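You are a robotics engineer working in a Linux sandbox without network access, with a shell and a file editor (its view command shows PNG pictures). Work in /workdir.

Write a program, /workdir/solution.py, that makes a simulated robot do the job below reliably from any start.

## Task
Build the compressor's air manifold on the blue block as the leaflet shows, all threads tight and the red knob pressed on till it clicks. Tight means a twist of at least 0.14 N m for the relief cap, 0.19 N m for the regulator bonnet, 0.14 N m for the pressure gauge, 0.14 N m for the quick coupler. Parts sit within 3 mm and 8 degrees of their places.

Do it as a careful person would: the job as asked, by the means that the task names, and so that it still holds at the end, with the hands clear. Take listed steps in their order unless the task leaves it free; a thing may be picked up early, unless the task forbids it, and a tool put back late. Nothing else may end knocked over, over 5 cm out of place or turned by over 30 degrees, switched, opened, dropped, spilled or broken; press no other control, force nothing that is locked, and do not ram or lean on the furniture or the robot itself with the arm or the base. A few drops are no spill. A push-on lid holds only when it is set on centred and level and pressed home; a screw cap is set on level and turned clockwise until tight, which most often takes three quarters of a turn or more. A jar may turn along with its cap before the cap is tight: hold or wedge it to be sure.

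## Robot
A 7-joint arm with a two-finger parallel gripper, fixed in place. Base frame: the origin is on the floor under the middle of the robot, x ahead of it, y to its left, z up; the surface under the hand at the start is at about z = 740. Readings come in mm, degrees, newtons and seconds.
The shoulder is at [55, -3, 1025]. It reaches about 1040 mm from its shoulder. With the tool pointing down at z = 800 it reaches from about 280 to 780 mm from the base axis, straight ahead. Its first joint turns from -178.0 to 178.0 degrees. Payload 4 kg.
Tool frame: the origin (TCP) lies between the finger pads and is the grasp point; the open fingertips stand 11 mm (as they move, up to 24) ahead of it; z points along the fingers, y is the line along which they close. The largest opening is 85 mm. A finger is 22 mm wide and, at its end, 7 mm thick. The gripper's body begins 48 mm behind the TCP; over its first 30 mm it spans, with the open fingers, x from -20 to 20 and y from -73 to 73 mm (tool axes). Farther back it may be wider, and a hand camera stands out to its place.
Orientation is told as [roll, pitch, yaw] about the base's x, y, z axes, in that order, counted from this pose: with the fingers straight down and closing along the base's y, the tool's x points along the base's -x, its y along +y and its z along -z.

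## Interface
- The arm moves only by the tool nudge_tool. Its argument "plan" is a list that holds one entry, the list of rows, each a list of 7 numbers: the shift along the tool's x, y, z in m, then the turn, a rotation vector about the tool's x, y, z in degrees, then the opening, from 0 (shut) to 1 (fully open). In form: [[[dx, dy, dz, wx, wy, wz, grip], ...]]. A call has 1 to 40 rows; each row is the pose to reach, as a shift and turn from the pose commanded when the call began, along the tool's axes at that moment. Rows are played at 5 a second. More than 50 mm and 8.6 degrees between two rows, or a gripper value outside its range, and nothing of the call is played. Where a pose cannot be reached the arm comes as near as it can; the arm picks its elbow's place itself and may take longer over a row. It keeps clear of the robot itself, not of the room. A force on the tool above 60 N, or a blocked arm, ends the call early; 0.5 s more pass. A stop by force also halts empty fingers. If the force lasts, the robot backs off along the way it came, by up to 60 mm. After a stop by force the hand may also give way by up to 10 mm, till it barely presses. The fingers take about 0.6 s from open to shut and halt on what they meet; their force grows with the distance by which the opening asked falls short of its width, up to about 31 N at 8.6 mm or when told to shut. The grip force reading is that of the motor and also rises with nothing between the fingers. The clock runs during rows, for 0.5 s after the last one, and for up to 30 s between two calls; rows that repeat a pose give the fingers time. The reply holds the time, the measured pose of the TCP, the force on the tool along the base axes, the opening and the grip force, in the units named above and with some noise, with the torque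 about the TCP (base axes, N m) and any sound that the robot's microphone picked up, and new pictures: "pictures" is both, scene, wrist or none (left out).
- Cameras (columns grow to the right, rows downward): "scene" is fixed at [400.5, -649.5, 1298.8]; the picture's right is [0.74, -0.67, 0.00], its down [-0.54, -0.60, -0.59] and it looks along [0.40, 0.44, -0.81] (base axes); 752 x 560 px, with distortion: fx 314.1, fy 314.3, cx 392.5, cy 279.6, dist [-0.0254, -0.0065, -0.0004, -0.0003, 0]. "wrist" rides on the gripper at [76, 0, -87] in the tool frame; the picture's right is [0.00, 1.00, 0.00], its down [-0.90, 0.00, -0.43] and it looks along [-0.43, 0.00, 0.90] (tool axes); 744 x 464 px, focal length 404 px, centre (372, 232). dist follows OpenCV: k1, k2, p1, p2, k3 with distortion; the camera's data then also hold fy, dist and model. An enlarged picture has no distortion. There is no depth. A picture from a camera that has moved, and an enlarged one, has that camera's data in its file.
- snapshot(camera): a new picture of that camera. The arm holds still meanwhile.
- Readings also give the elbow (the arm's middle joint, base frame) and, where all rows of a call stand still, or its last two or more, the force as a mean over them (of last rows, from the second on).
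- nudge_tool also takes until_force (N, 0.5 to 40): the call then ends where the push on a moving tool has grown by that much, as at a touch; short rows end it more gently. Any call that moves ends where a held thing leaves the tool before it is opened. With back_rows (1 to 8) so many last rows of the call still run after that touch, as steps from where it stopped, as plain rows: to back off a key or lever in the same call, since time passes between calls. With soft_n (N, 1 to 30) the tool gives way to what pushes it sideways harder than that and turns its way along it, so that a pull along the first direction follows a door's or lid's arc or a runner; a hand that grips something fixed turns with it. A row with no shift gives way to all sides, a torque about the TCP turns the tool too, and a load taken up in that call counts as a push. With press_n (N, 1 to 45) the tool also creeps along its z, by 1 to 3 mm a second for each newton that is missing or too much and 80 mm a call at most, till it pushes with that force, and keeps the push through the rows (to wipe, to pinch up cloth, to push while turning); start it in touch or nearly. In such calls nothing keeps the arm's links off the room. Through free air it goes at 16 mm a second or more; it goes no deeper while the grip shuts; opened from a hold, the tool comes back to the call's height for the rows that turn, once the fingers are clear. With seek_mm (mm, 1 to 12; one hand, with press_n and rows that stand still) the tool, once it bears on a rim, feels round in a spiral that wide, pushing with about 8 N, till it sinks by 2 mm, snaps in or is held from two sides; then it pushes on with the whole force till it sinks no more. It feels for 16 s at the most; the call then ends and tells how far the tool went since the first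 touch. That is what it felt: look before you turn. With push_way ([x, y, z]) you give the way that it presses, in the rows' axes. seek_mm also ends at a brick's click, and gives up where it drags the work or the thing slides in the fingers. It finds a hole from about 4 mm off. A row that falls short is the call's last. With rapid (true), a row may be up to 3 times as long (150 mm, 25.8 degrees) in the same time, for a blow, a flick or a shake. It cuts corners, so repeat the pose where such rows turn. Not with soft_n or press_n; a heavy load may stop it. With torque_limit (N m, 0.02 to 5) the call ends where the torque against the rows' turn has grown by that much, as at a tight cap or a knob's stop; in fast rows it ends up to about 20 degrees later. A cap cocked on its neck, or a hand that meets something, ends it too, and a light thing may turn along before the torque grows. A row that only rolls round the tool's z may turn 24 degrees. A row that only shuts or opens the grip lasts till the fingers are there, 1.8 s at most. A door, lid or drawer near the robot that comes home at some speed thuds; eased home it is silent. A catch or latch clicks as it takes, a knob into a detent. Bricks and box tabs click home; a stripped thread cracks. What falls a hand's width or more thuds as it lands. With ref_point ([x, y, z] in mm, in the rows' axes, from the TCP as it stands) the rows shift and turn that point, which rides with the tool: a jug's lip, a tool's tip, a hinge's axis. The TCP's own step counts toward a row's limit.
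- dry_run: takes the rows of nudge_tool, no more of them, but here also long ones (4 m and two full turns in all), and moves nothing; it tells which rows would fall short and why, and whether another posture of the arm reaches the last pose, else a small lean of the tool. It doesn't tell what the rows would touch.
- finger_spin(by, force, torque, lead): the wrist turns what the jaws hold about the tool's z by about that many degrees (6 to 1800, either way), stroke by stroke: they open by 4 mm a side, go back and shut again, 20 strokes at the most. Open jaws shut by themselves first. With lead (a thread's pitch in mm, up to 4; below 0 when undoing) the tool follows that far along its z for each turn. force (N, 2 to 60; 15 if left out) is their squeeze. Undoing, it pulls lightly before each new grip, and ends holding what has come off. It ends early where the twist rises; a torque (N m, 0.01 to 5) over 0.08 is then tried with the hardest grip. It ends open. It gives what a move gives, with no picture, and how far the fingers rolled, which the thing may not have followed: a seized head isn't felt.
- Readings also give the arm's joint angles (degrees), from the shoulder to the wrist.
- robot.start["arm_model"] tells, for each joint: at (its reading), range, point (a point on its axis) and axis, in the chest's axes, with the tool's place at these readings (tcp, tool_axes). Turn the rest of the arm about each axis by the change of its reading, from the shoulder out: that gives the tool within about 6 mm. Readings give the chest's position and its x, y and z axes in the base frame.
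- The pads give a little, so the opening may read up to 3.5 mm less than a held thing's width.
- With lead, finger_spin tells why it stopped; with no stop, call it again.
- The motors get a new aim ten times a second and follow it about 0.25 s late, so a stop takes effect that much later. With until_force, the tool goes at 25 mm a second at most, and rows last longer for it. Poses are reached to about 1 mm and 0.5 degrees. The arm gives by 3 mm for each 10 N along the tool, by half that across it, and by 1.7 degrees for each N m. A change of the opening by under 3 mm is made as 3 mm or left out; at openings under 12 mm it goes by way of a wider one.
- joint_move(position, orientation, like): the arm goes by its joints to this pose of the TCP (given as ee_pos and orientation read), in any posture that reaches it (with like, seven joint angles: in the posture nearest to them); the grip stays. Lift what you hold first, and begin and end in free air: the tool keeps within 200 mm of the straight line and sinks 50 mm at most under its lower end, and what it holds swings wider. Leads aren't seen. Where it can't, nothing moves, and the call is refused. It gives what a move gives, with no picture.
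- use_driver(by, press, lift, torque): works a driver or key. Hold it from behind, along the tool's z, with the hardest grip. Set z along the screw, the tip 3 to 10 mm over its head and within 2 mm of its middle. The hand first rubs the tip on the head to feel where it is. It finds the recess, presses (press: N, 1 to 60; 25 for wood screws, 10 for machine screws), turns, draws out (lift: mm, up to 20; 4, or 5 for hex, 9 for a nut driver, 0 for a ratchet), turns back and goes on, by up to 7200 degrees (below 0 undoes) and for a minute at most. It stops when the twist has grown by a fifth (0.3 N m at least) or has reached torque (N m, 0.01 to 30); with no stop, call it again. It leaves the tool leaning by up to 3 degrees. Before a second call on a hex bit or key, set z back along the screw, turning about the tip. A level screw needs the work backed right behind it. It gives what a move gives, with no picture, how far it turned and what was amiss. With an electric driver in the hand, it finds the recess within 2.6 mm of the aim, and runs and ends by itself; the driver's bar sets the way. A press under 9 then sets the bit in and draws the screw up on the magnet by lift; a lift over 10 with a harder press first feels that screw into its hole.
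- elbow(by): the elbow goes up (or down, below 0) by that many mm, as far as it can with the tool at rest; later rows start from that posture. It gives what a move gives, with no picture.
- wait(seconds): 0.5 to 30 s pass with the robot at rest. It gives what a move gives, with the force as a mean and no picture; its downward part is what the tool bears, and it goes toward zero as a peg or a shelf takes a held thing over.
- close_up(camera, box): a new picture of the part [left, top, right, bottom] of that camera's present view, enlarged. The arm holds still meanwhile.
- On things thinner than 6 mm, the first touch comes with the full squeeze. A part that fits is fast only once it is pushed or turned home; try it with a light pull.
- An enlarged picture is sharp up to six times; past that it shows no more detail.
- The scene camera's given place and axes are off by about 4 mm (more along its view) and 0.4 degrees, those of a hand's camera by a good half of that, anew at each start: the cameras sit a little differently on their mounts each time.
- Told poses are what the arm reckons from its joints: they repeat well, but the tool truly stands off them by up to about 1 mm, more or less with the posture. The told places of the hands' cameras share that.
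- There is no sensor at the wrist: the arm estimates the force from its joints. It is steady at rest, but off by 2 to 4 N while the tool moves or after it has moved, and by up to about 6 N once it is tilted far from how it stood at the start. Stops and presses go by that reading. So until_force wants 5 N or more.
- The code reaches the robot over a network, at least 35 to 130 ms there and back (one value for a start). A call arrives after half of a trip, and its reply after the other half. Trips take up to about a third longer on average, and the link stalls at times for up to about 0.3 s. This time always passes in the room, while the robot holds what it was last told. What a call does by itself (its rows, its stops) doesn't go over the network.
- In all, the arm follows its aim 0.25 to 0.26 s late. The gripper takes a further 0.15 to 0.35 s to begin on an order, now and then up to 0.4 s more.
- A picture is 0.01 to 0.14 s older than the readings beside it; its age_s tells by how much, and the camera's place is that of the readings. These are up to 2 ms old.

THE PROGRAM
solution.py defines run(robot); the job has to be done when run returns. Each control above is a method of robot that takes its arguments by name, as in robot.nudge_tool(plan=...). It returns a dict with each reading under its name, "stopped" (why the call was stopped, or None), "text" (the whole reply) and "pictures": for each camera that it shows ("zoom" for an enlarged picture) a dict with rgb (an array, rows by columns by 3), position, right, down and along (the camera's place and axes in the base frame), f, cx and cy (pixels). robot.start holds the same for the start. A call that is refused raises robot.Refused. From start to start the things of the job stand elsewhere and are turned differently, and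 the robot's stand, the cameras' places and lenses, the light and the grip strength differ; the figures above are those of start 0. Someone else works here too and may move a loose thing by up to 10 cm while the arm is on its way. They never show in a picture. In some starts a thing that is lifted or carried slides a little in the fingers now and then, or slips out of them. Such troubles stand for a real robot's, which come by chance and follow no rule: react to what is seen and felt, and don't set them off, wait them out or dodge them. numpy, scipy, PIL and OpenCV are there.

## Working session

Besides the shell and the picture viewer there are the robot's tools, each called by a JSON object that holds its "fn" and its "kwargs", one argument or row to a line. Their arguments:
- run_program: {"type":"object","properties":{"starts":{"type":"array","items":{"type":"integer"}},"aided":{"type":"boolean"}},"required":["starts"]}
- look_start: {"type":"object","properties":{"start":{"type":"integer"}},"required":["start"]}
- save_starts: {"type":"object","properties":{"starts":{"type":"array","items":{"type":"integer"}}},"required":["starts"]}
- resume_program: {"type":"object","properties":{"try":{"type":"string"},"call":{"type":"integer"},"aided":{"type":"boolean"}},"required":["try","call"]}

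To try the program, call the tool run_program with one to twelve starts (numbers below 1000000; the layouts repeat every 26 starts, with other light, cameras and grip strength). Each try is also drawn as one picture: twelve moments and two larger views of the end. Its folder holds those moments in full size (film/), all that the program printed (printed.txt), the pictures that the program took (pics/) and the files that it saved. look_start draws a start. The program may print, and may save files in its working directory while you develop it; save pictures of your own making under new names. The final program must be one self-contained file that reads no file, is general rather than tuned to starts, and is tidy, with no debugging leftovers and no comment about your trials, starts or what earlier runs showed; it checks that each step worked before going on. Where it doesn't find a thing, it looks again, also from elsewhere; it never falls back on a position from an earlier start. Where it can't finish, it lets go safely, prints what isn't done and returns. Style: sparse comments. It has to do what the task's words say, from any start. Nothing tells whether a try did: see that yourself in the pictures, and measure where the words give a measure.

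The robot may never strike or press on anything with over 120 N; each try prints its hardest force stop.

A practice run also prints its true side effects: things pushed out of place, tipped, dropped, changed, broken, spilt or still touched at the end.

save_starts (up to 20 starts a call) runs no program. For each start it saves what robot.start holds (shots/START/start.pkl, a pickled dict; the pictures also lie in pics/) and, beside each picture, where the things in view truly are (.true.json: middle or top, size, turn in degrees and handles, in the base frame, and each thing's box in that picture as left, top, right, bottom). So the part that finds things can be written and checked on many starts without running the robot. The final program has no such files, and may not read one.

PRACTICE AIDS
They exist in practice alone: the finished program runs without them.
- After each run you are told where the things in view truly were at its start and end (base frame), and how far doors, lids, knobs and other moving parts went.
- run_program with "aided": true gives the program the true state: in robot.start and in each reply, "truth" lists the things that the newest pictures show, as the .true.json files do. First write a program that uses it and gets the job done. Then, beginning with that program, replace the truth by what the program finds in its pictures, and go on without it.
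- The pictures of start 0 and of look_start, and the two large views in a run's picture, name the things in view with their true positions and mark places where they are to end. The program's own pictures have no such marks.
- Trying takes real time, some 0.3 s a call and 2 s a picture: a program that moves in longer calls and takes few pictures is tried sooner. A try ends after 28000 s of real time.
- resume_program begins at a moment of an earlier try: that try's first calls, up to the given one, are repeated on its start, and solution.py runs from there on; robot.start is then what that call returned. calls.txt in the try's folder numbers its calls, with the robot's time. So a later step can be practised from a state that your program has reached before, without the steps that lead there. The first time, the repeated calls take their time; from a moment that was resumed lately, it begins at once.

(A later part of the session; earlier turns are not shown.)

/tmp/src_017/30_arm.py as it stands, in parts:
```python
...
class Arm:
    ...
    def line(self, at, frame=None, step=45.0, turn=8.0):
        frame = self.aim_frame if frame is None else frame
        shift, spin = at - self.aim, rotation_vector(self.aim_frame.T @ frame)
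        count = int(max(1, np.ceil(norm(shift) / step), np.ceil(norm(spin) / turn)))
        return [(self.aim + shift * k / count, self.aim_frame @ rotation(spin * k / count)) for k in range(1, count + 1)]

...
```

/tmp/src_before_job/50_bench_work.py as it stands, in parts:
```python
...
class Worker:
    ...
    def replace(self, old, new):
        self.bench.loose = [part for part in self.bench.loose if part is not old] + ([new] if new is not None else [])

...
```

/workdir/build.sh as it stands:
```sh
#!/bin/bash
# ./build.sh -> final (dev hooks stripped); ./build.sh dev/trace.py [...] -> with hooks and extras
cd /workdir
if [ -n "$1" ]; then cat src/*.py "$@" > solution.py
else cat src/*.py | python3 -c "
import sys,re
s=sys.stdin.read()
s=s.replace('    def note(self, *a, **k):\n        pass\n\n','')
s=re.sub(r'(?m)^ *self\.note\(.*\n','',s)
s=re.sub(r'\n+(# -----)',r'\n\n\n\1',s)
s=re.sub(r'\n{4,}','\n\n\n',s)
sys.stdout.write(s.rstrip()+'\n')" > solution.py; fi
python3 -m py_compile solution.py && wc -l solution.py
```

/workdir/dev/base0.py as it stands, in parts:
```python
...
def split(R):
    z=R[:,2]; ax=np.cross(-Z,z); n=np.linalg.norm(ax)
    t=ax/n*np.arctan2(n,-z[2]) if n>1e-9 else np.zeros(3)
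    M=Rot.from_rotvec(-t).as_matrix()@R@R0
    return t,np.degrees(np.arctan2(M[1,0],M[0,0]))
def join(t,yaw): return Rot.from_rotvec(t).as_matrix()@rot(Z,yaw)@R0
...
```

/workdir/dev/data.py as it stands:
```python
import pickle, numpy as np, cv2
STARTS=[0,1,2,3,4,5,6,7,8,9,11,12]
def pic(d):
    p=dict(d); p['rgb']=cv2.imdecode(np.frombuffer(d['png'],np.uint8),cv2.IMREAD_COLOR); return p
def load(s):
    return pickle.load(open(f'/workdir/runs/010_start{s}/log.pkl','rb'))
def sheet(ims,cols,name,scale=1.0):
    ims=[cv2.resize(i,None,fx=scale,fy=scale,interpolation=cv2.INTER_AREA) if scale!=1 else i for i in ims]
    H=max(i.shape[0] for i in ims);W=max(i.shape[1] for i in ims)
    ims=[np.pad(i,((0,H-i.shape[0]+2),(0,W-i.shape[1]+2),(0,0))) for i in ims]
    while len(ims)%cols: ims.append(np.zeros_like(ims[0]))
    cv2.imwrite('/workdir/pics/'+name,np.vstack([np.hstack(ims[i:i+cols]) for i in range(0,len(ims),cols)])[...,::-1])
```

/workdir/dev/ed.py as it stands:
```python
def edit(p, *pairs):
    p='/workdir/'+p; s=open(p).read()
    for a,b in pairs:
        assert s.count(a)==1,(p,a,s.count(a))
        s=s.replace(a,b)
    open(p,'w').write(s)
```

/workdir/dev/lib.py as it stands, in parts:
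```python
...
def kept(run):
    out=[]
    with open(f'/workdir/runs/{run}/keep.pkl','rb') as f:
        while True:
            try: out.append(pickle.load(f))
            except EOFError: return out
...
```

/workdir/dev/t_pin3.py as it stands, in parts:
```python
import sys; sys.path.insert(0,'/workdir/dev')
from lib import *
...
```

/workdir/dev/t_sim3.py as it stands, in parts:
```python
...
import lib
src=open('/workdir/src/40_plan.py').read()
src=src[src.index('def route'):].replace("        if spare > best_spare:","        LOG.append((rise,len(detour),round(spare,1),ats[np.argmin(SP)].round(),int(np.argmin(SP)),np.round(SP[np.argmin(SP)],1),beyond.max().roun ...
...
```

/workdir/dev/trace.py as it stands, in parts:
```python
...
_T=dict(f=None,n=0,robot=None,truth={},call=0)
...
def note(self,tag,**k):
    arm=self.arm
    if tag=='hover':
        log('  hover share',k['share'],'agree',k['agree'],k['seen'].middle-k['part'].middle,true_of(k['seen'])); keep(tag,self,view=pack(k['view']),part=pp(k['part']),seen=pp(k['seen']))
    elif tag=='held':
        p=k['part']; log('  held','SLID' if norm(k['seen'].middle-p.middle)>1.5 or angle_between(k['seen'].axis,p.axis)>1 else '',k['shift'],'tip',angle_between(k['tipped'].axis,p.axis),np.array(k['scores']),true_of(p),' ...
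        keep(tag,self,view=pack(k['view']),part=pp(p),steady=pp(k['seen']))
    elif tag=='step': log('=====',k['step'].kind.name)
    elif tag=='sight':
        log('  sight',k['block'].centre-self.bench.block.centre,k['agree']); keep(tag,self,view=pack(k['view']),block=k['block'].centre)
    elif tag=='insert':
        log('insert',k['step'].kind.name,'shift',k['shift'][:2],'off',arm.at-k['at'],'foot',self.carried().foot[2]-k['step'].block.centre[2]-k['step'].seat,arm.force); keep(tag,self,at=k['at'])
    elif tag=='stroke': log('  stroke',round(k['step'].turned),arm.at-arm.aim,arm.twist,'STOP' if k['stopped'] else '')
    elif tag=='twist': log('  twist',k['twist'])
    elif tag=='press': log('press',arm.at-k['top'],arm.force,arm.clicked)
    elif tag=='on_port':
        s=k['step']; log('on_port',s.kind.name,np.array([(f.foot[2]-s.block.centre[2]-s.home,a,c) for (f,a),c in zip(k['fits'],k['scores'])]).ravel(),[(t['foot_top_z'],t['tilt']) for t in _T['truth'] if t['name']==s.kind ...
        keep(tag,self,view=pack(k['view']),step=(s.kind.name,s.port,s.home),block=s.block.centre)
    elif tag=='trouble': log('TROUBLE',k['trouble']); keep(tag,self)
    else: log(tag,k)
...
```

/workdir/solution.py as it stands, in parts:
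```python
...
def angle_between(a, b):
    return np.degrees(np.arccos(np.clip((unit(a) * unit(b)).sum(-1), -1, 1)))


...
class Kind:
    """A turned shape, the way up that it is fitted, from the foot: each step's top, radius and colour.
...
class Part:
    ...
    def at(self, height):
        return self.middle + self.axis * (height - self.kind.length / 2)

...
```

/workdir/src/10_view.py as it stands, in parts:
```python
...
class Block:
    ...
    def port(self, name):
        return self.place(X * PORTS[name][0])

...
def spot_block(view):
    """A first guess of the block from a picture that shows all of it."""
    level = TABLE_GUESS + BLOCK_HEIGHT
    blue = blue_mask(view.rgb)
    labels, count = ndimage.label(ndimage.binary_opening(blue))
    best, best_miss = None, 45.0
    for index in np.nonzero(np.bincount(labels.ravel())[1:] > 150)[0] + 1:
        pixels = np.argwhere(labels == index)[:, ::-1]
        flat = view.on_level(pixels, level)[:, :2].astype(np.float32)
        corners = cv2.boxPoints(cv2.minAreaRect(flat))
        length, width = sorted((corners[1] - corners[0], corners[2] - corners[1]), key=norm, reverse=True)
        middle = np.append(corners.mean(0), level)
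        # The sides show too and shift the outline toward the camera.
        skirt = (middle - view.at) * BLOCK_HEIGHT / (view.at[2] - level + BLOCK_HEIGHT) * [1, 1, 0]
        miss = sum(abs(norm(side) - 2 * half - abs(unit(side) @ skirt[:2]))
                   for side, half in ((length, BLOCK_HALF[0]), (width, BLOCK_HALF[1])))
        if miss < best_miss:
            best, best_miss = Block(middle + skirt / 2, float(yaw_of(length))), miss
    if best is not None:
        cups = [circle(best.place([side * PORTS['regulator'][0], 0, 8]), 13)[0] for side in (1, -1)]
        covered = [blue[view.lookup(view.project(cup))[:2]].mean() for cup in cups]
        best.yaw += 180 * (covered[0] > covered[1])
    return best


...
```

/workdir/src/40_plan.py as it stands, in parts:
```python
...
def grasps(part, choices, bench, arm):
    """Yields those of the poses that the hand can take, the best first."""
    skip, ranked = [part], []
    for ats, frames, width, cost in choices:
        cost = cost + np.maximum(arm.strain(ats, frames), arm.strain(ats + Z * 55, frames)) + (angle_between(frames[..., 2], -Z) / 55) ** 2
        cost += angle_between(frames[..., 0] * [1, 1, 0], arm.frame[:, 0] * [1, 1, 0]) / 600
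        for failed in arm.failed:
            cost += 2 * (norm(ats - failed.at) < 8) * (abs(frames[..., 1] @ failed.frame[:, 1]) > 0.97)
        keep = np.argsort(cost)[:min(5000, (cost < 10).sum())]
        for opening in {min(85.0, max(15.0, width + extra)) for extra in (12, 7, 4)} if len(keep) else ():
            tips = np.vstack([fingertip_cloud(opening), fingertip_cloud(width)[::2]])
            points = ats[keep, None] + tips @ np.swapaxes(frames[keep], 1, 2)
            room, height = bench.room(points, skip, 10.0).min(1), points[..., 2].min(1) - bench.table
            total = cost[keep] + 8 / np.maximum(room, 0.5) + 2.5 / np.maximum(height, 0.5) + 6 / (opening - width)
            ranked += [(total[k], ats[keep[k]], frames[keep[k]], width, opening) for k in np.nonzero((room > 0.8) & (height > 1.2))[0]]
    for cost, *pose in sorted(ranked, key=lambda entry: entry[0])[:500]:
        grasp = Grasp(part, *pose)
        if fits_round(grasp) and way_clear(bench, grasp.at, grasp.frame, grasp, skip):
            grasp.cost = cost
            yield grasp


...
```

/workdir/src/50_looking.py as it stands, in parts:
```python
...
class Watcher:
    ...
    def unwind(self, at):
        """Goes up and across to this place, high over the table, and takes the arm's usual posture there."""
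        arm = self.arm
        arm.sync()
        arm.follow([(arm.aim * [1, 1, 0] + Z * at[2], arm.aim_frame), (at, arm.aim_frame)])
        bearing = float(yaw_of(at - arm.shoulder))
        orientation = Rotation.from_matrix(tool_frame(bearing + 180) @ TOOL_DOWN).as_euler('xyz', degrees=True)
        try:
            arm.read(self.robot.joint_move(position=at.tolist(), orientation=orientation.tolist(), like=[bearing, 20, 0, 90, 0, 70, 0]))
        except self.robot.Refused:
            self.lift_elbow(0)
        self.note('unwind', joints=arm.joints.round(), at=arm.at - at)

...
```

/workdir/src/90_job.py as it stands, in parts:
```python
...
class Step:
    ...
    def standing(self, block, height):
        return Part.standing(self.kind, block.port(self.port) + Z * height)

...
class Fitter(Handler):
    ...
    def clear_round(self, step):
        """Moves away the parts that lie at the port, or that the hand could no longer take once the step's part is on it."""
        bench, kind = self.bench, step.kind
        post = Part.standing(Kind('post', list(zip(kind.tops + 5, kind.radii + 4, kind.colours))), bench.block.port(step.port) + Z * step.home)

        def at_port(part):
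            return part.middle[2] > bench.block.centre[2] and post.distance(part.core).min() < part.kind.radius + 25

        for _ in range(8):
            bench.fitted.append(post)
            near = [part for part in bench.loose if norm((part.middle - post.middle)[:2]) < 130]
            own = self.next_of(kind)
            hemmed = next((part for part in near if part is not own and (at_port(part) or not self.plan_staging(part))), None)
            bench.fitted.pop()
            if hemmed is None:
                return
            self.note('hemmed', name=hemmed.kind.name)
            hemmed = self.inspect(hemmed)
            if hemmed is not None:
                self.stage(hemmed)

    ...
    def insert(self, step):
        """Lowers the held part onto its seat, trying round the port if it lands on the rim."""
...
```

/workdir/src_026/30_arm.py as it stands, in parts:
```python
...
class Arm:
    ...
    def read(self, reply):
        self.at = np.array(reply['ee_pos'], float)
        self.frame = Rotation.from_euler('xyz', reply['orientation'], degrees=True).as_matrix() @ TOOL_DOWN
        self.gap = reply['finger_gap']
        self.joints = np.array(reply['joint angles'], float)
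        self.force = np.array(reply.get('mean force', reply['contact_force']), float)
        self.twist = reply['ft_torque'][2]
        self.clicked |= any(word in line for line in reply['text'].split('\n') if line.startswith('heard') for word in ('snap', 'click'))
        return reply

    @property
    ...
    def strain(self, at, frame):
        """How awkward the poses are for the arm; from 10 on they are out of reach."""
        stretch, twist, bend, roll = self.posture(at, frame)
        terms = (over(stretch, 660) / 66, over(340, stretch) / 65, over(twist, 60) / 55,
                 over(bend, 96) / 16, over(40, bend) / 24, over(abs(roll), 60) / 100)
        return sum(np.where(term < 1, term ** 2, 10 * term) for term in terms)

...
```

```bash
cd /workdir && python3 - <<'EOF'
import sys; sys.path.insert(0,'/workdir/dev')
from ed import edit
edit('src/30_arm.py',
("        self.force = np.array(reply.get('mean force', reply['contact_force']), float)\n",""),
("""        self.clicked |= any(word in line for line in reply['text'].split('\\n') if line.startswith('heard') for word in ('snap', 'click'))
""","""        heard = ' '.join(line for line in reply['text'].split('\\n') if line.startswith('heard'))
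        self.clicked |= 'snap' in heard or 'click' in heard
"""))
edit('src/40_plan.py',
("""arm.strain(ats + Z * 55, frames)) + (angle_between(frames[..., 2], -Z) / 55) ** 2
""","""arm.strain(ats + Z * 55, frames))
        cost += (angle_between(frames[..., 2], -Z) / 55) ** 2
"""))
edit('src/50_looking.py',
("""        try:
            arm.read(self.robot.joint_move(position=at.tolist(), orientation=orientation.tolist(), like=[bearing, 20, 0, 90, 0, 70, 0]))
""","""        usual = [bearing, 20, 0, 90, 0, 70, 0]
        try:
            arm.read(self.robot.joint_move(position=at.tolist(), orientation=orientation.tolist(), like=usual))
"""))
edit('src/90_job.py',
("""        post = Part.standing(Kind('post', list(zip(kind.tops + 5, kind.radii + 4, kind.colours))), bench.block.port(step.port) + Z * step.home)
""","""        stouter = Kind('post', list(zip(kind.tops + 5, kind.radii + 4, kind.colours)))
        post = Part.standing(stouter, bench.block.port(step.port) + Z * step.home)
"""))
edit('src/10_view.py',("labels, count = ndimage.label(ndimage.binary_opening(blue))","labels = ndimage.label(ndimage.binary_opening(blue))[0]"))
s=open('dev/trace.py').read().replace('arm.force',"np.array(_T['reply'].get('mean force',_T['reply'].get('contact_force')))"); open('dev/trace.py','w').write(s)
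EOF
./build.sh && python3 dev/lint.py | head -3 && cp solution.py final_027.py && cp -r src src_027
```

```text
1971 solution.py
attrs never read set()
long []
['# Lengths are in mm, angles in degrees, forces in N, torques in N m.', "# Ports: place along the block, height and radius of the mouth's edge.", '# The sides show too and shift the outline toward the camera.', "# The fixture, measured from the middle of the block's top: spans of boxes, then feet, heights and radii of studs.", "# How well each colour in the picture (columns) bears out a material (rows); the first row is for a part's surroundings.", '# What each colour counts as where it is striped: the wire, or what shows between the coils.', "# The small spring's coils give edges that fit an upright outline however it lies.", '# With its top toward the middle of the bench, a part leaves the hand most room to stand it up.', '# Only a tall part shows enough of itself to tell a shift along the pads from one down them.']
```

{"fn": "run_program", "kwargs": {
  "starts": [23,24,25,104,105,106,107,108,109,110,111,112]
}}

```text
start 23: the program ran to its end; ended at 1440 s after 859 calls; force stops 0; side effects: none; picture: runs/027_start23/film.png
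truly, at the start (base frame, mm): relief poppet middle [629.0, 178.0, 753.0], turned -101.0 degrees; small spring middle [766.0, 275.0, 776.0], turned -162.0 degrees; valve pin middle [591.0, 69.0, 755.0], turned -168.0 degrees; regulator piston middle [577.0, 7.0, 756.0], turned -44.0 degrees; large spring middle [769.0, 180.0, 780.0], turned 171.0 degrees; relief cap middle [700.0, 150.0, 753.0], turned -93.0 degrees; regulator bonnet middle [690.0, -174.0, 763.0], turned 25.0 degrees; regulator knob middle [527.0, -110.0, 752.0], turned 82.0 degrees; pressure gauge middle [710.0, 3.0, 760.0], turned 57.0 degrees; quick coupler middle [695.0, -333.0, 752.0], turned 154.0 degrees; quick coupler middle [648.0, -267.0, 752.0], turned -106.0 degrees; long slat middle [575.0, -495.0, 751.0], turned -90.0 degrees; long slat middle [631.0, -495.0, 751.0], turned -90.0 degrees; long slat middle [687.0, -495.0, 751.0], turned -90.0 degrees; beech dowel middle [820.0, -420.0, 811.0], turned 180.0 degrees; long slat middle [743.0, -495.0, 751.0], turned -90.0 degrees
truly, at the end (base frame, mm): relief cap middle [655.0, 142.0, 804.0], turned 1.0 degrees; regulator bonnet middle [655.0, 76.0, 817.0], turned -69.0 degrees; regulator knob middle [655.0, 76.0, 855.0], turned 82.0 degrees; pressure gauge middle [655.0, 0.0, 787.0], turned 27.0 degrees; quick coupler middle [655.0, -110.0, 791.0], turned -18.0 degrees; quick coupler middle [655.0, -60.0, 791.0], turned -32.0 degrees

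start 24: the program ran to its end; ended at 1391 s after 812 calls; force stops 0; side effects: none; picture: runs/027_start24/film.png
truly, at the start (base frame, mm): relief poppet middle [647.0, -63.0, 753.0], turned -159.0 degrees; small spring middle [725.0, 45.0, 776.0], turned -174.0 degrees; valve pin middle [650.0, -160.0, 755.0], turned 95.0 degrees; regulator piston middle [513.0, -133.0, 756.0], turned -17.0 degrees; large spring middle [725.0, -35.0, 780.0], turned 170.0 degrees; relief cap middle [773.0, -97.0, 753.0], turned 47.0 degrees; regulator bonnet middle [545.0, -246.0, 763.0], turned 56.0 degrees; regulator knob middle [578.0, -504.0, 752.0], turned -21.0 degrees; pressure gauge middle [538.0, -375.0, 760.0], turned -146.0 degrees; quick coupler middle [713.0, -527.0, 752.0], turned 64.0 degrees; quick coupler middle [641.0, -575.0, 752.0], turned -170.0 degrees
truly, at the end (base frame, mm): relief cap middle [605.0, -58.0, 804.0], turned -87.0 degrees; regulator bonnet middle [605.0, -124.0, 816.0], turned -29.0 degrees; regulator knob middle [605.0, -124.0, 855.0], turned 53.0 degrees; pressure gauge middle [605.0, -200.0, 787.0], turned 154.0 degrees; quick coupler middle [605.0, -260.0, 791.0], turned -81.0 degrees; quick coupler middle [605.0, -310.0, 791.0], turned -30.0 degrees

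start 25: the program ran to its end; ended at 1378 s after 836 calls; force stops 0; side effects: none; picture: runs/027_start25/film.png
truly, at the start (base frame, mm): relief poppet middle [532.0, 114.0, 753.0], turned -77.0 degrees; small spring middle [717.0, 72.0, 776.0], turned 177.0 degrees; valve pin middle [611.0, 92.0, 755.0], turned -27.0 degrees; regulator piston middle [729.0, -164.0, 756.0], turned -168.0 degrees; large spring middle [725.0, -6.0, 780.0], turned -179.0 degrees; relief cap middle [470.0, 165.0, 753.0], turned 104.0 degrees; regulator bonnet middle [631.0, -415.0, 763.0], turned 123.0 degrees; regulator knob middle [834.0, -422.0, 752.0], turned -12.0 degrees; pressure gauge middle [661.0, -200.0, 760.0], turned -30.0 degrees; quick coupler middle [682.0, -101.0, 752.0], turned -176.0 degrees; quick coupler middle [622.0, -525.0, 752.0], turned 29.0 degrees
truly, at the end (base frame, mm): relief cap middle [605.0, -8.0, 804.0], turned -39.0 degrees; regulator bonnet middle [605.0, -74.0, 816.0], turned -19.0 degrees; regulator knob middle [605.0, -74.0, 855.0], turned 71.0 degrees; pressure gauge middle [605.0, -150.0, 787.0], turned -66.0 degrees; quick coupler middle [605.0, -210.0, 791.0], turned -52.0 degrees; quick coupler middle [605.0, -260.0, 791.0], turned -32.0 degrees

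start 104: the program ran to its end; ended at 1529 s after 893 calls; force stops 0; side effects: none; picture: runs/027_start104/film.png
truly, at the start (base frame, mm): relief poppet middle [521.0, -45.0, 746.0], turned -92.0 degrees; small spring middle [719.0, 103.0, 776.0], turned -160.0 degrees; valve pin middle [861.0, 155.0, 755.0], turned -132.0 degrees; regulator piston middle [789.0, 154.0, 756.0], turned -33.0 degrees; large spring middle [725.0, 1.0, 780.0], turned 176.0 degrees; relief cap middle [590.0, 87.0, 753.0], turned -44.0 degrees; regulator bonnet middle [734.0, -136.0, 763.0], turned -162.0 degrees; regulator knob middle [654.0, -145.0, 752.0], turned 52.0 degrees; pressure gauge middle [596.0, -336.0, 760.0], turned 133.0 degrees; quick coupler middle [688.0, -451.0, 752.0], turned -28.0 degrees; quick coupler middle [538.0, -471.0, 752.0], turned 113.0 degrees
truly, at the end (base frame, mm): relief cap middle [605.0, -8.0, 804.0], turned -76.0 degrees; regulator bonnet middle [605.0, -74.0, 816.0], turned 122.0 degrees; regulator knob middle [605.0, -74.0, 855.0], turned 52.0 degrees; pressure gauge middle [605.0, -150.0, 787.0], turned 77.0 degrees; quick coupler middle [605.0, -260.0, 791.0], turned 80.0 degrees; quick coupler middle [605.0, -210.0, 791.0], turned -98.0 degrees

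start 105: the program ran to its end; ended at 1303 s after 722 calls; force stops 0; side effects: none; picture: runs/027_start105/film.png
truly, at the start (base frame, mm): relief poppet middle [335.0, -593.0, 753.0], turned 25.0 degrees; small spring middle [532.0, -473.0, 776.0], turned 136.0 degrees; valve pin middle [391.0, -547.0, 755.0], turned 103.0 degrees; regulator piston middle [259.0, -486.0, 756.0], turned -6.0 degrees; large spring middle [512.0, -523.0, 780.0], turned 136.0 degrees; relief cap middle [624.0, -336.0, 753.0], turned -179.0 degrees; regulator bonnet middle [31.0, -673.0, 763.0], turned 144.0 degrees; regulator knob middle [127.0, -758.0, 752.0], turned 13.0 degrees; pressure gauge middle [195.0, -584.0, 760.0], turned 30.0 degrees; quick coupler middle [243.0, -695.0, 753.0], turned -104.0 degrees; quick coupler middle [452.0, -609.0, 752.0], turned 1.0 degrees
truly, at the end (base frame, mm): relief cap middle [422.0, -433.0, 804.0], turned -154.0 degrees; regulator bonnet middle [375.0, -480.0, 816.0], turned -151.0 degrees; regulator knob middle [375.0, -480.0, 855.0], turned -37.0 degrees; pressure gauge middle [322.0, -534.0, 787.0], turned 6.0 degrees; quick coupler middle [279.0, -576.0, 791.0], turned 52.0 degrees; quick coupler middle [244.0, -612.0, 791.0], turned 62.0 degrees

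start 106: the program ran to its end; ended at 1419 s after 843 calls; force stops 0; side effects: none; picture: runs/027_start106/film.png
truly, at the start (base frame, mm): relief poppet middle [738.0, 330.0, 753.0], turned 46.0 degrees; small spring middle [736.0, 205.0, 776.0], turned -176.0 degrees; valve pin middle [654.0, -90.0, 755.0], turned -160.0 degrees; regulator piston middle [458.0, 111.0, 756.0], turned -15.0 degrees; large spring middle [729.0, 94.0, 780.0], turned 178.0 degrees; relief cap middle [623.0, 280.0, 753.0], turned 115.0 degrees; regulator bonnet middle [539.0, -367.0, 763.0], turned -142.0 degrees; regulator knob middle [649.0, -417.0, 752.0], turned -148.0 degrees; pressure gauge middle [652.0, 178.0, 760.0], turned 14.0 degrees; quick coupler middle [542.0, -219.0, 752.0], turned -29.0 degrees; quick coupler middle [683.0, -16.0, 752.0], turned -151.0 degrees; long slat middle [525.0, -545.0, 751.0], turned -90.0 degrees; long slat middle [581.0, -545.0, 751.0], turned -90.0 degrees; long slat middle [637.0, -545.0, 751.0], turned -90.0 degrees
truly, at the end (base frame, mm): relief cap middle [605.0, 92.0, 804.0], turned -5.0 degrees; regulator bonnet middle [605.0, 26.0, 816.0], turned -27.0 degrees; regulator knob middle [605.0, 26.0, 855.0], turned 159.0 degrees; pressure gauge middle [605.0, -50.0, 787.0], turned 28.0 degrees; quick coupler middle [605.0, -110.0, 791.0], turned -53.0 degrees; quick coupler middle [605.0, -160.0, 791.0], turned -34.0 degrees

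start 107: the program ran to its end; ended at 1625 s after 961 calls; force stops 0; side effects: none; picture: runs/027_start107/film.png
truly, at the start (base frame, mm): relief poppet middle [677.0, -259.0, 753.0], turned -143.0 degrees; small spring middle [727.0, 6.0, 776.0], turned -157.0 degrees; valve pin middle [639.0, -24.0, 755.0], turned -178.0 degrees; regulator piston middle [566.0, 104.0, 756.0], turned 72.0 degrees; large spring middle [725.0, -130.0, 780.0], turned 180.0 degrees; relief cap middle [780.0, 103.0, 753.0], turned 79.0 degrees; regulator bonnet middle [744.0, -277.0, 763.0], turned -79.0 degrees; regulator knob middle [726.0, -561.0, 752.0], turned 121.0 degrees; pressure gauge middle [617.0, -448.0, 760.0], turned 87.0 degrees; quick coupler middle [688.0, -407.0, 752.0], turned -91.0 degrees; quick coupler middle [541.0, -526.0, 752.0], turned 165.0 degrees
truly, at the end (base frame, mm): relief cap middle [605.0, -108.0, 804.0], turned -104.0 degrees; regulator bonnet middle [605.0, -174.0, 816.0], turned -91.0 degrees; regulator knob middle [605.0, -174.0, 855.0], turned 93.0 degrees; pressure gauge middle [605.0, -250.0, 787.0], turned -77.0 degrees; quick coupler middle [605.0, -310.0, 791.0], turned -112.0 degrees; quick coupler middle [605.0, -360.0, 791.0], turned -108.0 degrees

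start 108: the program ran to its end; ended at 1524 s after 899 calls; force stops 0; side effects: none; picture: runs/027_start108/film.png
truly, at the start (base frame, mm): relief poppet middle [794.0, 69.0, 746.0], turned 147.0 degrees; small spring middle [735.0, 118.0, 776.0], turned -170.0 degrees; valve pin middle [669.0, 207.0, 755.0], turned -64.0 degrees; regulator piston middle [489.0, 193.0, 756.0], turned 92.0 degrees; large spring middle [725.0, 23.0, 780.0], turned -160.0 degrees; relief cap middle [664.0, 10.0, 753.0], turned -14.0 degrees; regulator bonnet middle [539.0, -436.0, 763.0], turned 59.0 degrees; regulator knob middle [823.0, -460.0, 752.0], turned -83.0 degrees; pressure gauge middle [784.0, -213.0, 761.0], turned -69.0 degrees; quick coupler middle [764.0, -145.0, 753.0], turned 18.0 degrees; quick coupler middle [600.0, -474.0, 752.0], turned 131.0 degrees
truly, at the end (base frame, mm): relief cap middle [605.0, -8.0, 804.0], turned -9.0 degrees; regulator bonnet middle [605.0, -74.0, 816.0], turned -27.0 degrees; regulator knob middle [605.0, -74.0, 855.0], turned -152.0 degrees; pressure gauge middle [605.0, -150.0, 787.0], turned -66.0 degrees; quick coupler middle [605.0, -210.0, 791.0], turned -54.0 degrees; quick coupler middle [605.0, -260.0, 791.0], turned -34.0 degrees

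start 109: the program ran to its end; ended at 1409 s after 813 calls; force stops 0; side effects: none; picture: runs/027_start109/film.png
truly, at the start (base frame, mm): relief poppet middle [672.0, 432.0, 753.0], turned 81.0 degrees; small spring middle [712.0, 277.0, 776.0], turned 176.0 degrees; valve pin middle [546.0, 111.0, 755.0], turned 108.0 degrees; regulator piston middle [555.0, 237.0, 756.0], turned 27.0 degrees; large spring middle [731.0, 194.0, 780.0], turned -177.0 degrees; relief cap middle [573.0, 392.0, 753.0], turned -88.0 degrees; regulator bonnet middle [666.0, -83.0, 763.0], turned 73.0 degrees; regulator knob middle [450.0, 72.0, 752.0], turned -79.0 degrees; pressure gauge middle [740.0, 38.0, 760.0], turned -104.0 degrees; quick coupler middle [541.0, -274.0, 752.0], turned 106.0 degrees; quick coupler middle [787.0, -225.0, 752.0], turned 81.0 degrees; long slat middle [525.0, -445.0, 751.0], turned -90.0 degrees; long slat middle [581.0, -445.0, 751.0], turned -90.0 degrees; long slat middle [637.0, -445.0, 751.0], turned -90.0 degrees; beech dowel middle [770.0, -370.0, 811.0], turned 180.0 degrees; long slat middle [693.0, -445.0, 751.0], turned -90.0 degrees
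truly, at the end (base frame, mm): relief cap middle [605.0, 192.0, 804.0], turned -81.0 degrees; regulator bonnet middle [605.0, 126.0, 816.0], turned -95.0 degrees; regulator knob middle [605.0, 126.0, 855.0], turned -80.0 degrees; pressure gauge middle [605.0, 50.0, 787.0], turned 161.0 degrees; quick coupler middle [605.0, -10.0, 791.0], turned 153.0 degrees; quick coupler middle [605.0, -60.0, 791.0], turned -98.0 degrees

start 110: the program ran to its end; ended at 1450 s after 873 calls; force stops 0; side effects: none; picture: runs/027_start110/film.png
truly, at the start (base frame, mm): relief poppet middle [764.0, 220.0, 753.0], turned 75.0 degrees; small spring middle [728.0, 135.0, 776.0], turned 168.0 degrees; valve pin middle [695.0, 182.0, 755.0], turned 17.0 degrees; regulator piston middle [678.0, -60.0, 756.0], turned -140.0 degrees; large spring middle [725.0, 20.0, 780.0], turned 179.0 degrees; relief cap middle [576.0, 168.0, 753.0], turned -156.0 degrees; regulator bonnet middle [666.0, -289.0, 763.0], turned 88.0 degrees; regulator knob middle [600.0, -404.0, 752.0], turned 102.0 degrees; pressure gauge middle [659.0, 75.0, 760.0], turned -84.0 degrees; quick coupler middle [771.0, -59.0, 752.0], turned -6.0 degrees; quick coupler middle [772.0, -425.0, 752.0], turned 55.0 degrees
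truly, at the end (base frame, mm): relief cap middle [605.0, 42.0, 804.0], turned -13.0 degrees; regulator bonnet middle [605.0, -24.0, 816.0], turned -16.0 degrees; regulator knob middle [605.0, -24.0, 855.0], turned 103.0 degrees; pressure gauge middle [605.0, -100.0, 787.0], turned 133.0 degrees; quick coupler middle [605.0, -160.0, 791.0], turned -34.0 degrees; quick coupler middle [605.0, -210.0, 791.0], turned -82.0 degrees

start 111: the program ran to its end; ended at 1517 s after 831 calls; force stops 0; side effects: none; picture: runs/027_start111/film.png
truly, at the start (base frame, mm): relief poppet middle [543.0, -116.0, 753.0], turned -132.0 degrees; small spring middle [714.0, 97.0, 776.0], turned -180.0 degrees; valve pin middle [656.0, 169.0, 755.0], turned 180.0 degrees; regulator piston middle [453.0, -110.0, 756.0], turned -16.0 degrees; large spring middle [729.0, -49.0, 780.0], turned -169.0 degrees; relief cap middle [860.0, 67.0, 753.0], turned -123.0 degrees; regulator bonnet middle [741.0, -198.0, 763.0], turned 70.0 degrees; regulator knob middle [664.0, -409.0, 752.0], turned -55.0 degrees; pressure gauge middle [711.0, -140.0, 760.0], turned 45.0 degrees; quick coupler middle [684.0, -546.0, 752.0], turned 25.0 degrees; quick coupler middle [651.0, -222.0, 752.0], turned -105.0 degrees
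truly, at the end (base frame, mm): relief cap middle [605.0, -58.0, 804.0], turned -39.0 degrees; regulator bonnet middle [605.0, -124.0, 816.0], turned -58.0 degrees; regulator knob middle [605.0, -124.0, 855.0], turned 8.0 degrees; pressure gauge middle [605.0, -200.0, 787.0], turned -55.0 degrees; quick coupler middle [605.0, -310.0, 791.0], turned -76.0 degrees; quick coupler middle [605.0, -260.0, 791.0], turned -48.0 degrees

start 112: the program ran to its end; ended at 1499 s after 866 calls; force stops 0; side effects: none; picture: runs/027_start112/film.png
truly, at the start (base frame, mm): relief poppet middle [534.0, -128.0, 753.0], turned -85.0 degrees; small spring middle [720.0, 144.0, 776.0], turned 153.0 degrees; valve pin middle [768.0, 11.0, 755.0], turned -154.0 degrees; regulator piston middle [612.0, 252.0, 756.0], turned 51.0 degrees; large spring middle [718.0, 14.0, 780.0], turned -179.0 degrees; relief cap middle [559.0, 34.0, 753.0], turned 4.0 degrees; regulator bonnet middle [731.0, -135.0, 763.0], turned -20.0 degrees; regulator knob middle [793.0, -369.0, 752.0], turned -87.0 degrees; pressure gauge middle [692.0, -498.0, 760.0], turned 21.0 degrees; quick coupler middle [559.0, -72.0, 752.0], turned 88.0 degrees; quick coupler middle [678.0, -275.0, 752.0], turned -111.0 degrees
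truly, at the end (base frame, mm): relief cap middle [605.0, -8.0, 804.0], turned -42.0 degrees; regulator bonnet middle [605.0, -74.0, 816.0], turned -25.0 degrees; regulator knob middle [605.0, -74.0, 855.0], turned -52.0 degrees; pressure gauge middle [605.0, -150.0, 787.0], turned 1.0 degrees; quick coupler middle [605.0, -210.0, 791.0], turned -135.0 degrees; quick coupler middle [605.0, -260.0, 791.0], turned -58.0 degrees
```

```bash
cd /workdir; for d in runs/027_start*; do echo "$d: $(cat $d/printed.txt | tr '\n' '|' | cut -c1-300)"; done; ls runs/027_start23; ls runs/027_start23/film; head -5 runs/027_start23/calls.txt; tail -5 runs/027_start23/calls.txt
```

```text
runs/027_start104: 
runs/027_start105: 
runs/027_start106: 
runs/027_start107: 
runs/027_start108: 
runs/027_start109: 
runs/027_start110: 
runs/027_start111: 
runs/027_start112: 
runs/027_start23: 
runs/027_start24: 
runs/027_start25: 
calls.txt
film
film.png
pics
printed.txt
solution.py
00_0s.png
01_70s.png
02_113s.png
03_184s.png
04_260s.png
05_360s.png
06_502s.png
07_689s.png
08_896s.png
09_1105s.png
10_1294s.png
11_1440s.png
1 0.1 s snapshot
2 1.2 s nudge_tool
3 2.5 s elbow
4 7.1 s nudge_tool
5 8.8 s nudge_tool
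855 1431.8 s nudge_tool
856 1433.3 s nudge_tool
857 1434.7 s nudge_tool
858 1436.2 s nudge_tool
859 1439.6 s nudge_tool
```

View /workdir/runs/027_start23/film.png

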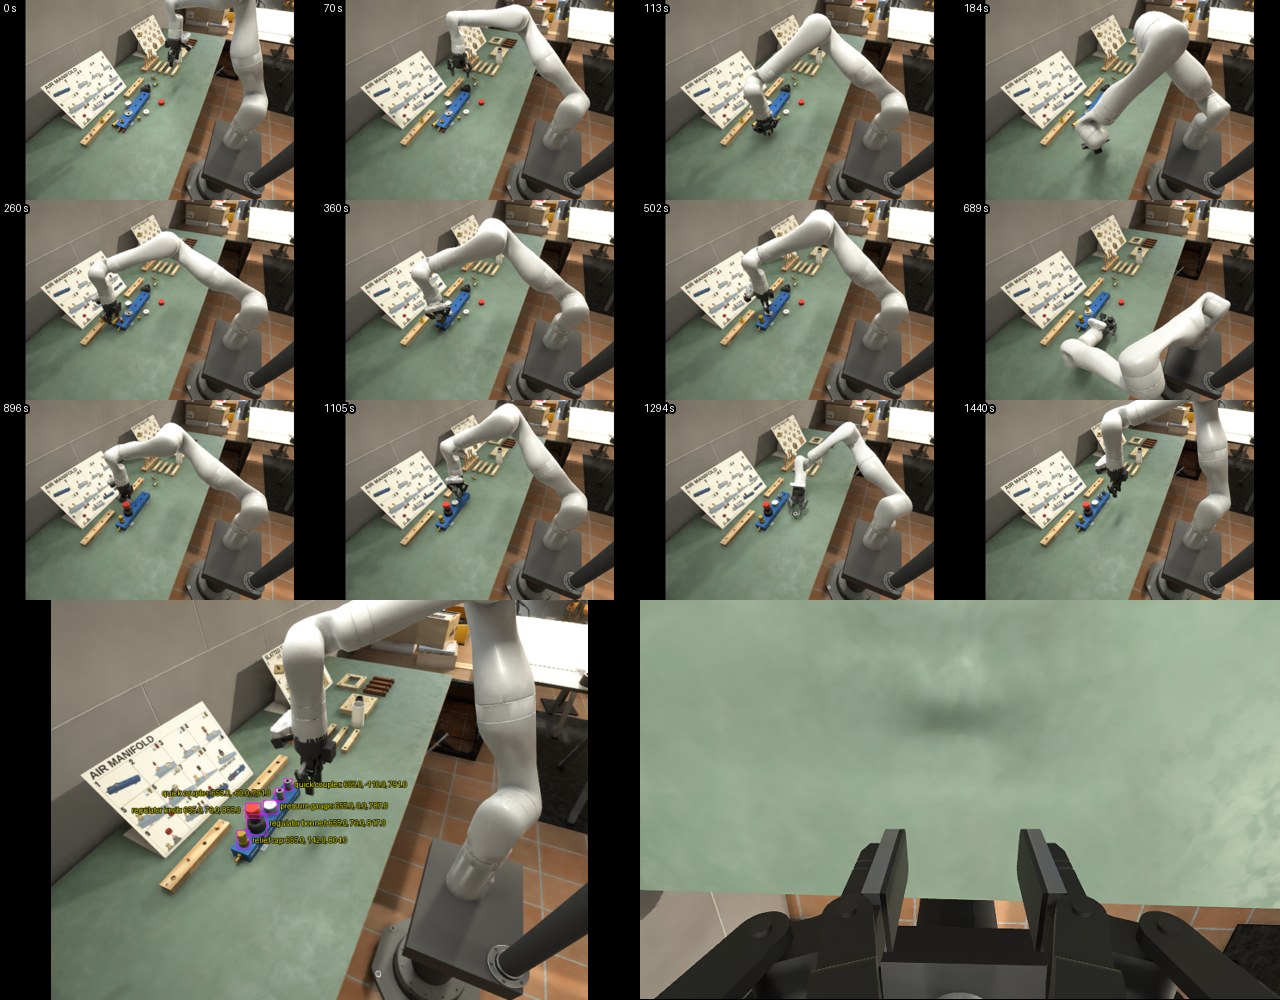

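```bash
cd /workdir/dev && cat > t_bon.py <<'EOF'
from lib import *
import os
for d in sorted(glob.glob('/workdir/runs/026_start*')):
    r=os.path.basename(d); out=None
    for k in kept(r):
        for t in k['truth']:
            if t['name']=='regulator bonnet' and t['centre'][2]>810 and t['centre'][2]<830: out=t
    print(r,out and (out['centre'],out.get('foot_top_z'),out.get('tilt')))
EOF
python3 t_bon.py; ls /workdir/runs/027_start23/pics | head -5; ls /workdir/runs/027_start23/pics | wc -l
```

```text
026_start0 None
026_start1 ([375.0, -480.0, 816.0], [779.0, 854.0], 0)
026_start2 ([605.0, 26.0, 816.0], [779.0, 854.0], 0)
026_start3 None
026_start4 ([605.0, -74.0, 816.0], [779.0, 854.0], 0)
026_start45 ([605.0, 126.0, 816.0], [779.0, 854.0], 0)
026_start5 ([605.0, 126.0, 816.0], [779.0, 854.0], 0)
026_start6 ([605.0, -24.0, 816.0], [779.0, 854.0], 0)
026_start7 ([605.0, -124.0, 816.0], [779.0, 854.0], 0)
026_start8 ([605.0, -74.0, 816.0], [779.0, 854.0], 0)
026_start9 ([605.0, 26.0, 816.0], [779.0, 854.0], 0)
026_start96 ([605.0, -74.0, 816.0], [779.0, 854.0], 0)
000_scene.json
000_scene.png
000_wrist.json
000_wrist.png
001_wrist.json
242
```

```bash
cd /workdir && awk '/===== regulator bonnet/,/===== regulator knob/' runs/025_start19/log.txt | cut -c1-170 | tail -32; python3 - <<'EOF'
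L=[l.split() for l in open('/workdir/runs/027_start23/calls.txt')]
t=[float(l[1]) for l in L]
for i in range(len(L)):
    if 740<t[i]<860: print(L[i][0],t[i],L[i][3][:5],'%.1f'%(t[i]-t[i-1]),end=' | ')
EOF
```

```text
 536.7 #354 ===== regulator bonnet
 541.3 #357   recognise regulator bonnet 1.59 0.74
 541.3 #358 inspect regulator bonnet  moved [-0.  0. -0.]
 548.7 #363   hover share 0.69 agree 0.76 [-0.3  -0.59  0.  ] 
 559.8 #371 pick regulator bonnet cost 2.34 lean 3 slant 105 w 32.0 gap 31.8 grip 27.8 J [-18.  59.  -3.  58.   5.  66.  35.]
 563.2 #373   held  [ 0.01  0.21 -0.34] tip 1.39 [1.46 1.49]  gap 31.8
 576.4 #383   recognise regulator bonnet 1.41 0.66
 579.7 #385   recognise regulator bonnet 1.37 0.54
 579.7 #386 inspect regulator bonnet  moved [-5.4 -0.5 -0.1]
 588.2 #391   hover share 0.63 agree 0.79 [ 0.71  1.12 -0.01] 
 599.1 #399 pick regulator bonnet cost 4.64 lean 55 slant 52 w 52.6 gap 51.4 grip 27.5 J [39. 61. -6. 83. 38. 86. 22.]
 603.7 #401   held  [ 1.6  -0.27 -0.2 ] tip 0.92 [1.24 1.31]  gap 51.4
 620.4 #412   recognise regulator bonnet 1.35 0.79
 623.5 #414   recognise regulator bonnet 1.2 0.74
 623.5 #415 inspect regulator bonnet  moved [-0.2  0.9  0. ]
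 630.8 #420   hover share 0.75 agree 0.81 [-0.17  0.34  0.  ] 
 641.8 #428 pick regulator bonnet cost 1.47 lean 0 slant 0 w 32.0 gap 31.1 grip 28.0 J [ 18.  32.   0. 110.  -0.  38.  73.]
 647.2 #433   sight [ 0.06  0.34 -0.  ] 0.9
 647.2 #434   held  [-0.02 -0.46  0.24] tip 0.57 [1.53 1.53]  gap 31.1
 664.0 #442 insert regulator bonnet shift [0. 0.] off [-0.05 -0.36  0.03] foot 0.03 [-2.2 -2.   2.4]
 669.4 #443   stroke 240 [-0.3 -0.9  1.1] -0.05 
 680.7 #446   stroke 480 [-0.45 -0.17  0.77] 0.08 
 692.7 #449   stroke 720 [-0.45 -0.47  0.3 ] 0.01 
 704.8 #452   stroke 960 [-0.65 -0.37  0.74] 0.11 
 714.6 #455   stroke 1083 [0. 0. 0.] -0.31 STOP
 721.4 #458   stroke 1087 [0. 0. 0.] -0.19 STOP
 726.1 #461   twist 0.4
 727.1 #462   twist 0.63
 730.2 #464 ===== regulator knob
488 740.6 nudge 4.5 | 489 745.3 nudge 4.7 | 490 747.2 nudge 1.9 | 491 748.2 nudge 1.0 | 492 752.7 nudge 4.5 | 493 754.2 nudge 1.5 | 494 759.9 nudge 5.7 | 495 765.4 nudge 5.5 | 496 766.9 nudge 1.5 | 497 772.6 nudge 5.7 | 498 777.7 nudge 5.1 | 499 779.2 nudge 1.5 | 500 784.9 nudge 5.7 | 501 791.1 nudge 6.2 | 502 792.5 nudge 1.4 | 503 798.1 nudge 5.6 | 504 801.9 nudge 3.8 | 505 803.5 nudge 1.6 | 506 807.3 nudge 3.8 | 507 808.3 nudge 1.0 | 508 809.7 nudge 1.4 | 509 812.0 nudge 2.3 | 510 812.9 nudge 0.9 | 511 814.3 nudge 1.4 | 512 816.0 nudge 1.7 | 513 818.1 elbow 2.1 | 514 820.4 nudge 2.3 | 515 822.0 nudge 1.6 | 516 822.0 close 0.0 | 517 823.1 snaps 1.1 | 518 825.3 nudge 2.2 | 519 826.2 nudge 0.9 | 520 827.2 nudge 1.0 | 521 828.1 nudge 0.9 | 522 828.2 close 0.1 | 523 829.8 nudge 1.6 | 524 831.6 nudge 1.8 | 525 832.6 nudge 1.0 | 526 833.5 nudge 0.9 | 527 834.5 nudge 1.0 | 528 835.6 nudge 1.1 | 529 837.1 nudge 1.5 | 530 838.5 nudge 1.4 | 531 841.4 nudge 2.9 | 532 842.3 nudge 0.9 | 533 843.2 nudge 0.9 | 534 844.2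 nudge 1.0 | 535 844.2 close 0.0 | 536 844.3 close 0.1 | 537 846.5 nudge 2.2 | 538 847.4 nudge 0.9 | 539 848.4 nudge 1.0 | 540 849.3 nudge 0.9 | 541 851.6 nudge 2.3 | 542 853.5 nudge 1.9 | 543 854.5 nudge 1.0 | 544 856.0 nudge 1.5 | 545 858.0 nudge 2.0 | 546 858.9 nudge 0.9 | 
```

```bash
cd /workdir && cat > solution.py <<'EOF'
def run(robot):
    def show(tag, r):
        s = robot.snapshot(camera='scene')
        w = robot.snapshot(camera='wrist')
        t = [t for t in list(s.get('truth', [])) + list(w.get('truth', [])) if t['name'] == 'regulator bonnet']
        print(tag, 'yaw', r['orientation'][2], 'twist', r['ft_torque'][2], 'gap', r['finger_gap'], 'grip', r['grasp_force'], 'z', r['ee_pos'][2],
              {k: v for k, v in t[0].items() if k in ('centre', 'turn', 'yaw', 'turned', 'foot_top_z')} if t else None)
        return t
    t = show('start', robot.start)
    print(t[:1])
    for k in range(8):
        r = robot.nudge_tool(plan=[[[0, 0, 0, 0, 0, 2, 0]] * 2])
        show(k, r)
    r = robot.nudge_tool(plan=[[[0, 0, 0, 0, 0, 0, 0.5]] * 4])
    show('open', r)
    r = robot.nudge_tool(plan=[[[0, 0, -0.04, 0, 0, 0, 0.5]] * 3])
    show('up', r)
EOF
```

```text
(no output)
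```

{"fn": "resume_program", "kwargs": {
  "try": "027_start23",
  "call": 510,
  "aided": true
}}

```text
start 23: the program ran to its end; ended at 825 s after 32 calls; force stops 0; side effects: none; picture: runs/028_start23/film.png
truly, at the start (base frame, mm): relief poppet middle [629.0, 178.0, 753.0], turned -101.0 degrees; small spring middle [766.0, 275.0, 776.0], turned -162.0 degrees; valve pin middle [591.0, 69.0, 755.0], turned -168.0 degrees; regulator piston middle [577.0, 7.0, 756.0], turned -44.0 degrees; large spring middle [769.0, 180.0, 780.0], turned 171.0 degrees; relief cap middle [700.0, 150.0, 753.0], turned -93.0 degrees; regulator bonnet middle [690.0, -174.0, 763.0], turned 25.0 degrees; regulator knob middle [527.0, -110.0, 752.0], turned 82.0 degrees; pressure gauge middle [710.0, 3.0, 760.0], turned 57.0 degrees; quick coupler middle [695.0, -333.0, 752.0], turned 154.0 degrees; quick coupler middle [648.0, -267.0, 752.0], turned -106.0 degrees; long slat middle [575.0, -495.0, 751.0], turned -90.0 degrees; long slat middle [631.0, -495.0, 751.0], turned -90.0 degrees; long slat middle [687.0, -495.0, 751.0], turned -90.0 degrees; beech dowel middle [820.0, -420.0, 811.0], turned 180.0 degrees; long slat middle [743.0, -495.0, 751.0], turned -90.0 degrees
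truly, at the end (base frame, mm): relief cap middle [655.0, 142.0, 804.0], turned 1.0 degrees; regulator bonnet middle [655.0, 76.0, 816.0], turned -74.0 degrees; regulator knob middle [527.0, -110.0, 752.0], turned 82.0 degrees; pressure gauge middle [710.0, 3.0, 760.0], turned 57.0 degrees; quick coupler middle [695.0, -333.0, 752.0], turned 154.0 degrees; quick coupler middle [648.0, -267.0, 752.0], turned -106.0 degrees; manifold leaflet middle [945.0, 46.0, 873.0], turned -93.0 degrees
start yaw -53.5 twist 0.83 gap 31.2 grip 29.6 z 845.2 {'centre': [655.0, 76.0, 817.0], 'yaw': -69.0, 'foot_top_z': [779.0, 854.0]}
[{'name': 'regulator bonnet', 'centre': [655.0, 76.0, 817.0], 'size': [52.0, 52.0, 75.0], 'yaw': -69.0, 'tilt': 0, 'foot_top_z': [779.0, 854.0]}]
0 yaw -55.5 twist 0.77 gap 31.2 grip 29.7 z 845.2 {'centre': [655.0, 76.0, 817.0], 'yaw': -71.0, 'foot_top_z': [779.0, 854.0]}
1 yaw -57.5 twist 0.67 gap 31.2 grip 29.7 z 845.2 {'centre': [655.0, 76.0, 817.0], 'yaw': -73.0, 'foot_top_z': [779.0, 854.0]}
2 yaw -59.1 twist 0.7 gap 31.2 grip 30.3 z 845.2 {'centre': [655.0, 76.0, 816.0], 'yaw': -74.0, 'foot_top_z': [779.0, 854.0]}
3 yaw -60.8 twist 0.88 gap 31.2 grip 30.0 z 845.2 {'centre': [655.0, 76.0, 816.0], 'yaw': -74.0, 'foot_top_z': [779.0, 854.0]}
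4 yaw -63.1 twist 0.84 gap 31.2 grip 29.8 z 845.2 {'centre': [655.0, 76.0, 816.0], 'yaw': -74.0, 'foot_top_z': [779.0, 854.0]}
5 yaw -65.5 twist 0.66 gap 31.7 grip 29.6 z 845.2 {'centre': [655.0, 76.0, 816.0], 'yaw': -74.0, 'foot_top_z': [779.0, 854.0]}
6 yaw -67.4 twist 0.61 gap 31.7 grip 29.5 z 845.1 {'centre': [655.0, 76.0, 816.0], 'yaw': -74.0, 'foot_top_z': [779.0, 854.0]}
7 yaw -69.5 twist 0.6 gap 32.0 grip 30.1 z 845.0 {'centre': [655.0, 76.0, 816.0], 'yaw': -74.0, 'foot_top_z': [779.0, 854.0]}
open yaw -70.0 twist 0.27 gap 42.9 grip 0.1 z 845.0 {'centre': [655.0, 76.0, 816.0], 'yaw': -74.0, 'foot_top_z': [779.0, 854.0]}
up yaw -70.0 twist 0.6 gap 42.9 grip 0.1 z 885.7 {'centre': [655.0, 76.0, 816.0], 'yaw': -74.0, 'foot_top_z': [779.0, 854.0]}
```

```bash
cd /workdir && cat > solution.py <<'EOF'
import numpy as np
def run(robot):
    print(robot.start['text'])
    y0 = robot.start['orientation'][2]
    def show(cmd, r, look=True):
        R = [robot.wait(seconds=0.5) for _ in range(6)]
        tw = np.array([x['ft_torque'][2] for x in R])
        t = [t for t in robot.snapshot(camera='scene').get('truth', []) if t['name'] == 'regulator bonnet'] if look else None
        lag = (np.mean([x['orientation'][2] for x in R]) - (y0 - cmd) + 180) % 360 - 180
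        print('%.1f lag %.2f first %.2f mean %.2f sd %.2f' % (cmd, lag, r['ft_torque'][2], tw.mean(), tw.std()), t and (t[0]['yaw'], t[0]['centre'][2]))
        return R[-1]
    print(show(0, robot.start)['text'])
    cmd = 0
    for step in [20] * 4 + [5] * 4 + [2] * 22:
        r = robot.nudge_tool(plan=[[[0, 0, 0, 0, 0, step, 0]] * 2])
        cmd += step
        show(cmd, r)
    r = robot.nudge_tool(plan=[[[0, 0, 0, 0, 0, 0, 0.5]] * 4])
    show(cmd, r)
    r = robot.nudge_tool(plan=[[[0, 0, 0, 0, 0, 4, 0.5]] * 4])
    show(cmd + 4, r)
    r = robot.nudge_tool(plan=[[[0, 0, 0, 0, 0, -4, 0.5]] * 4])
    show(cmd, r)
EOF
```

```text
(no output)
```

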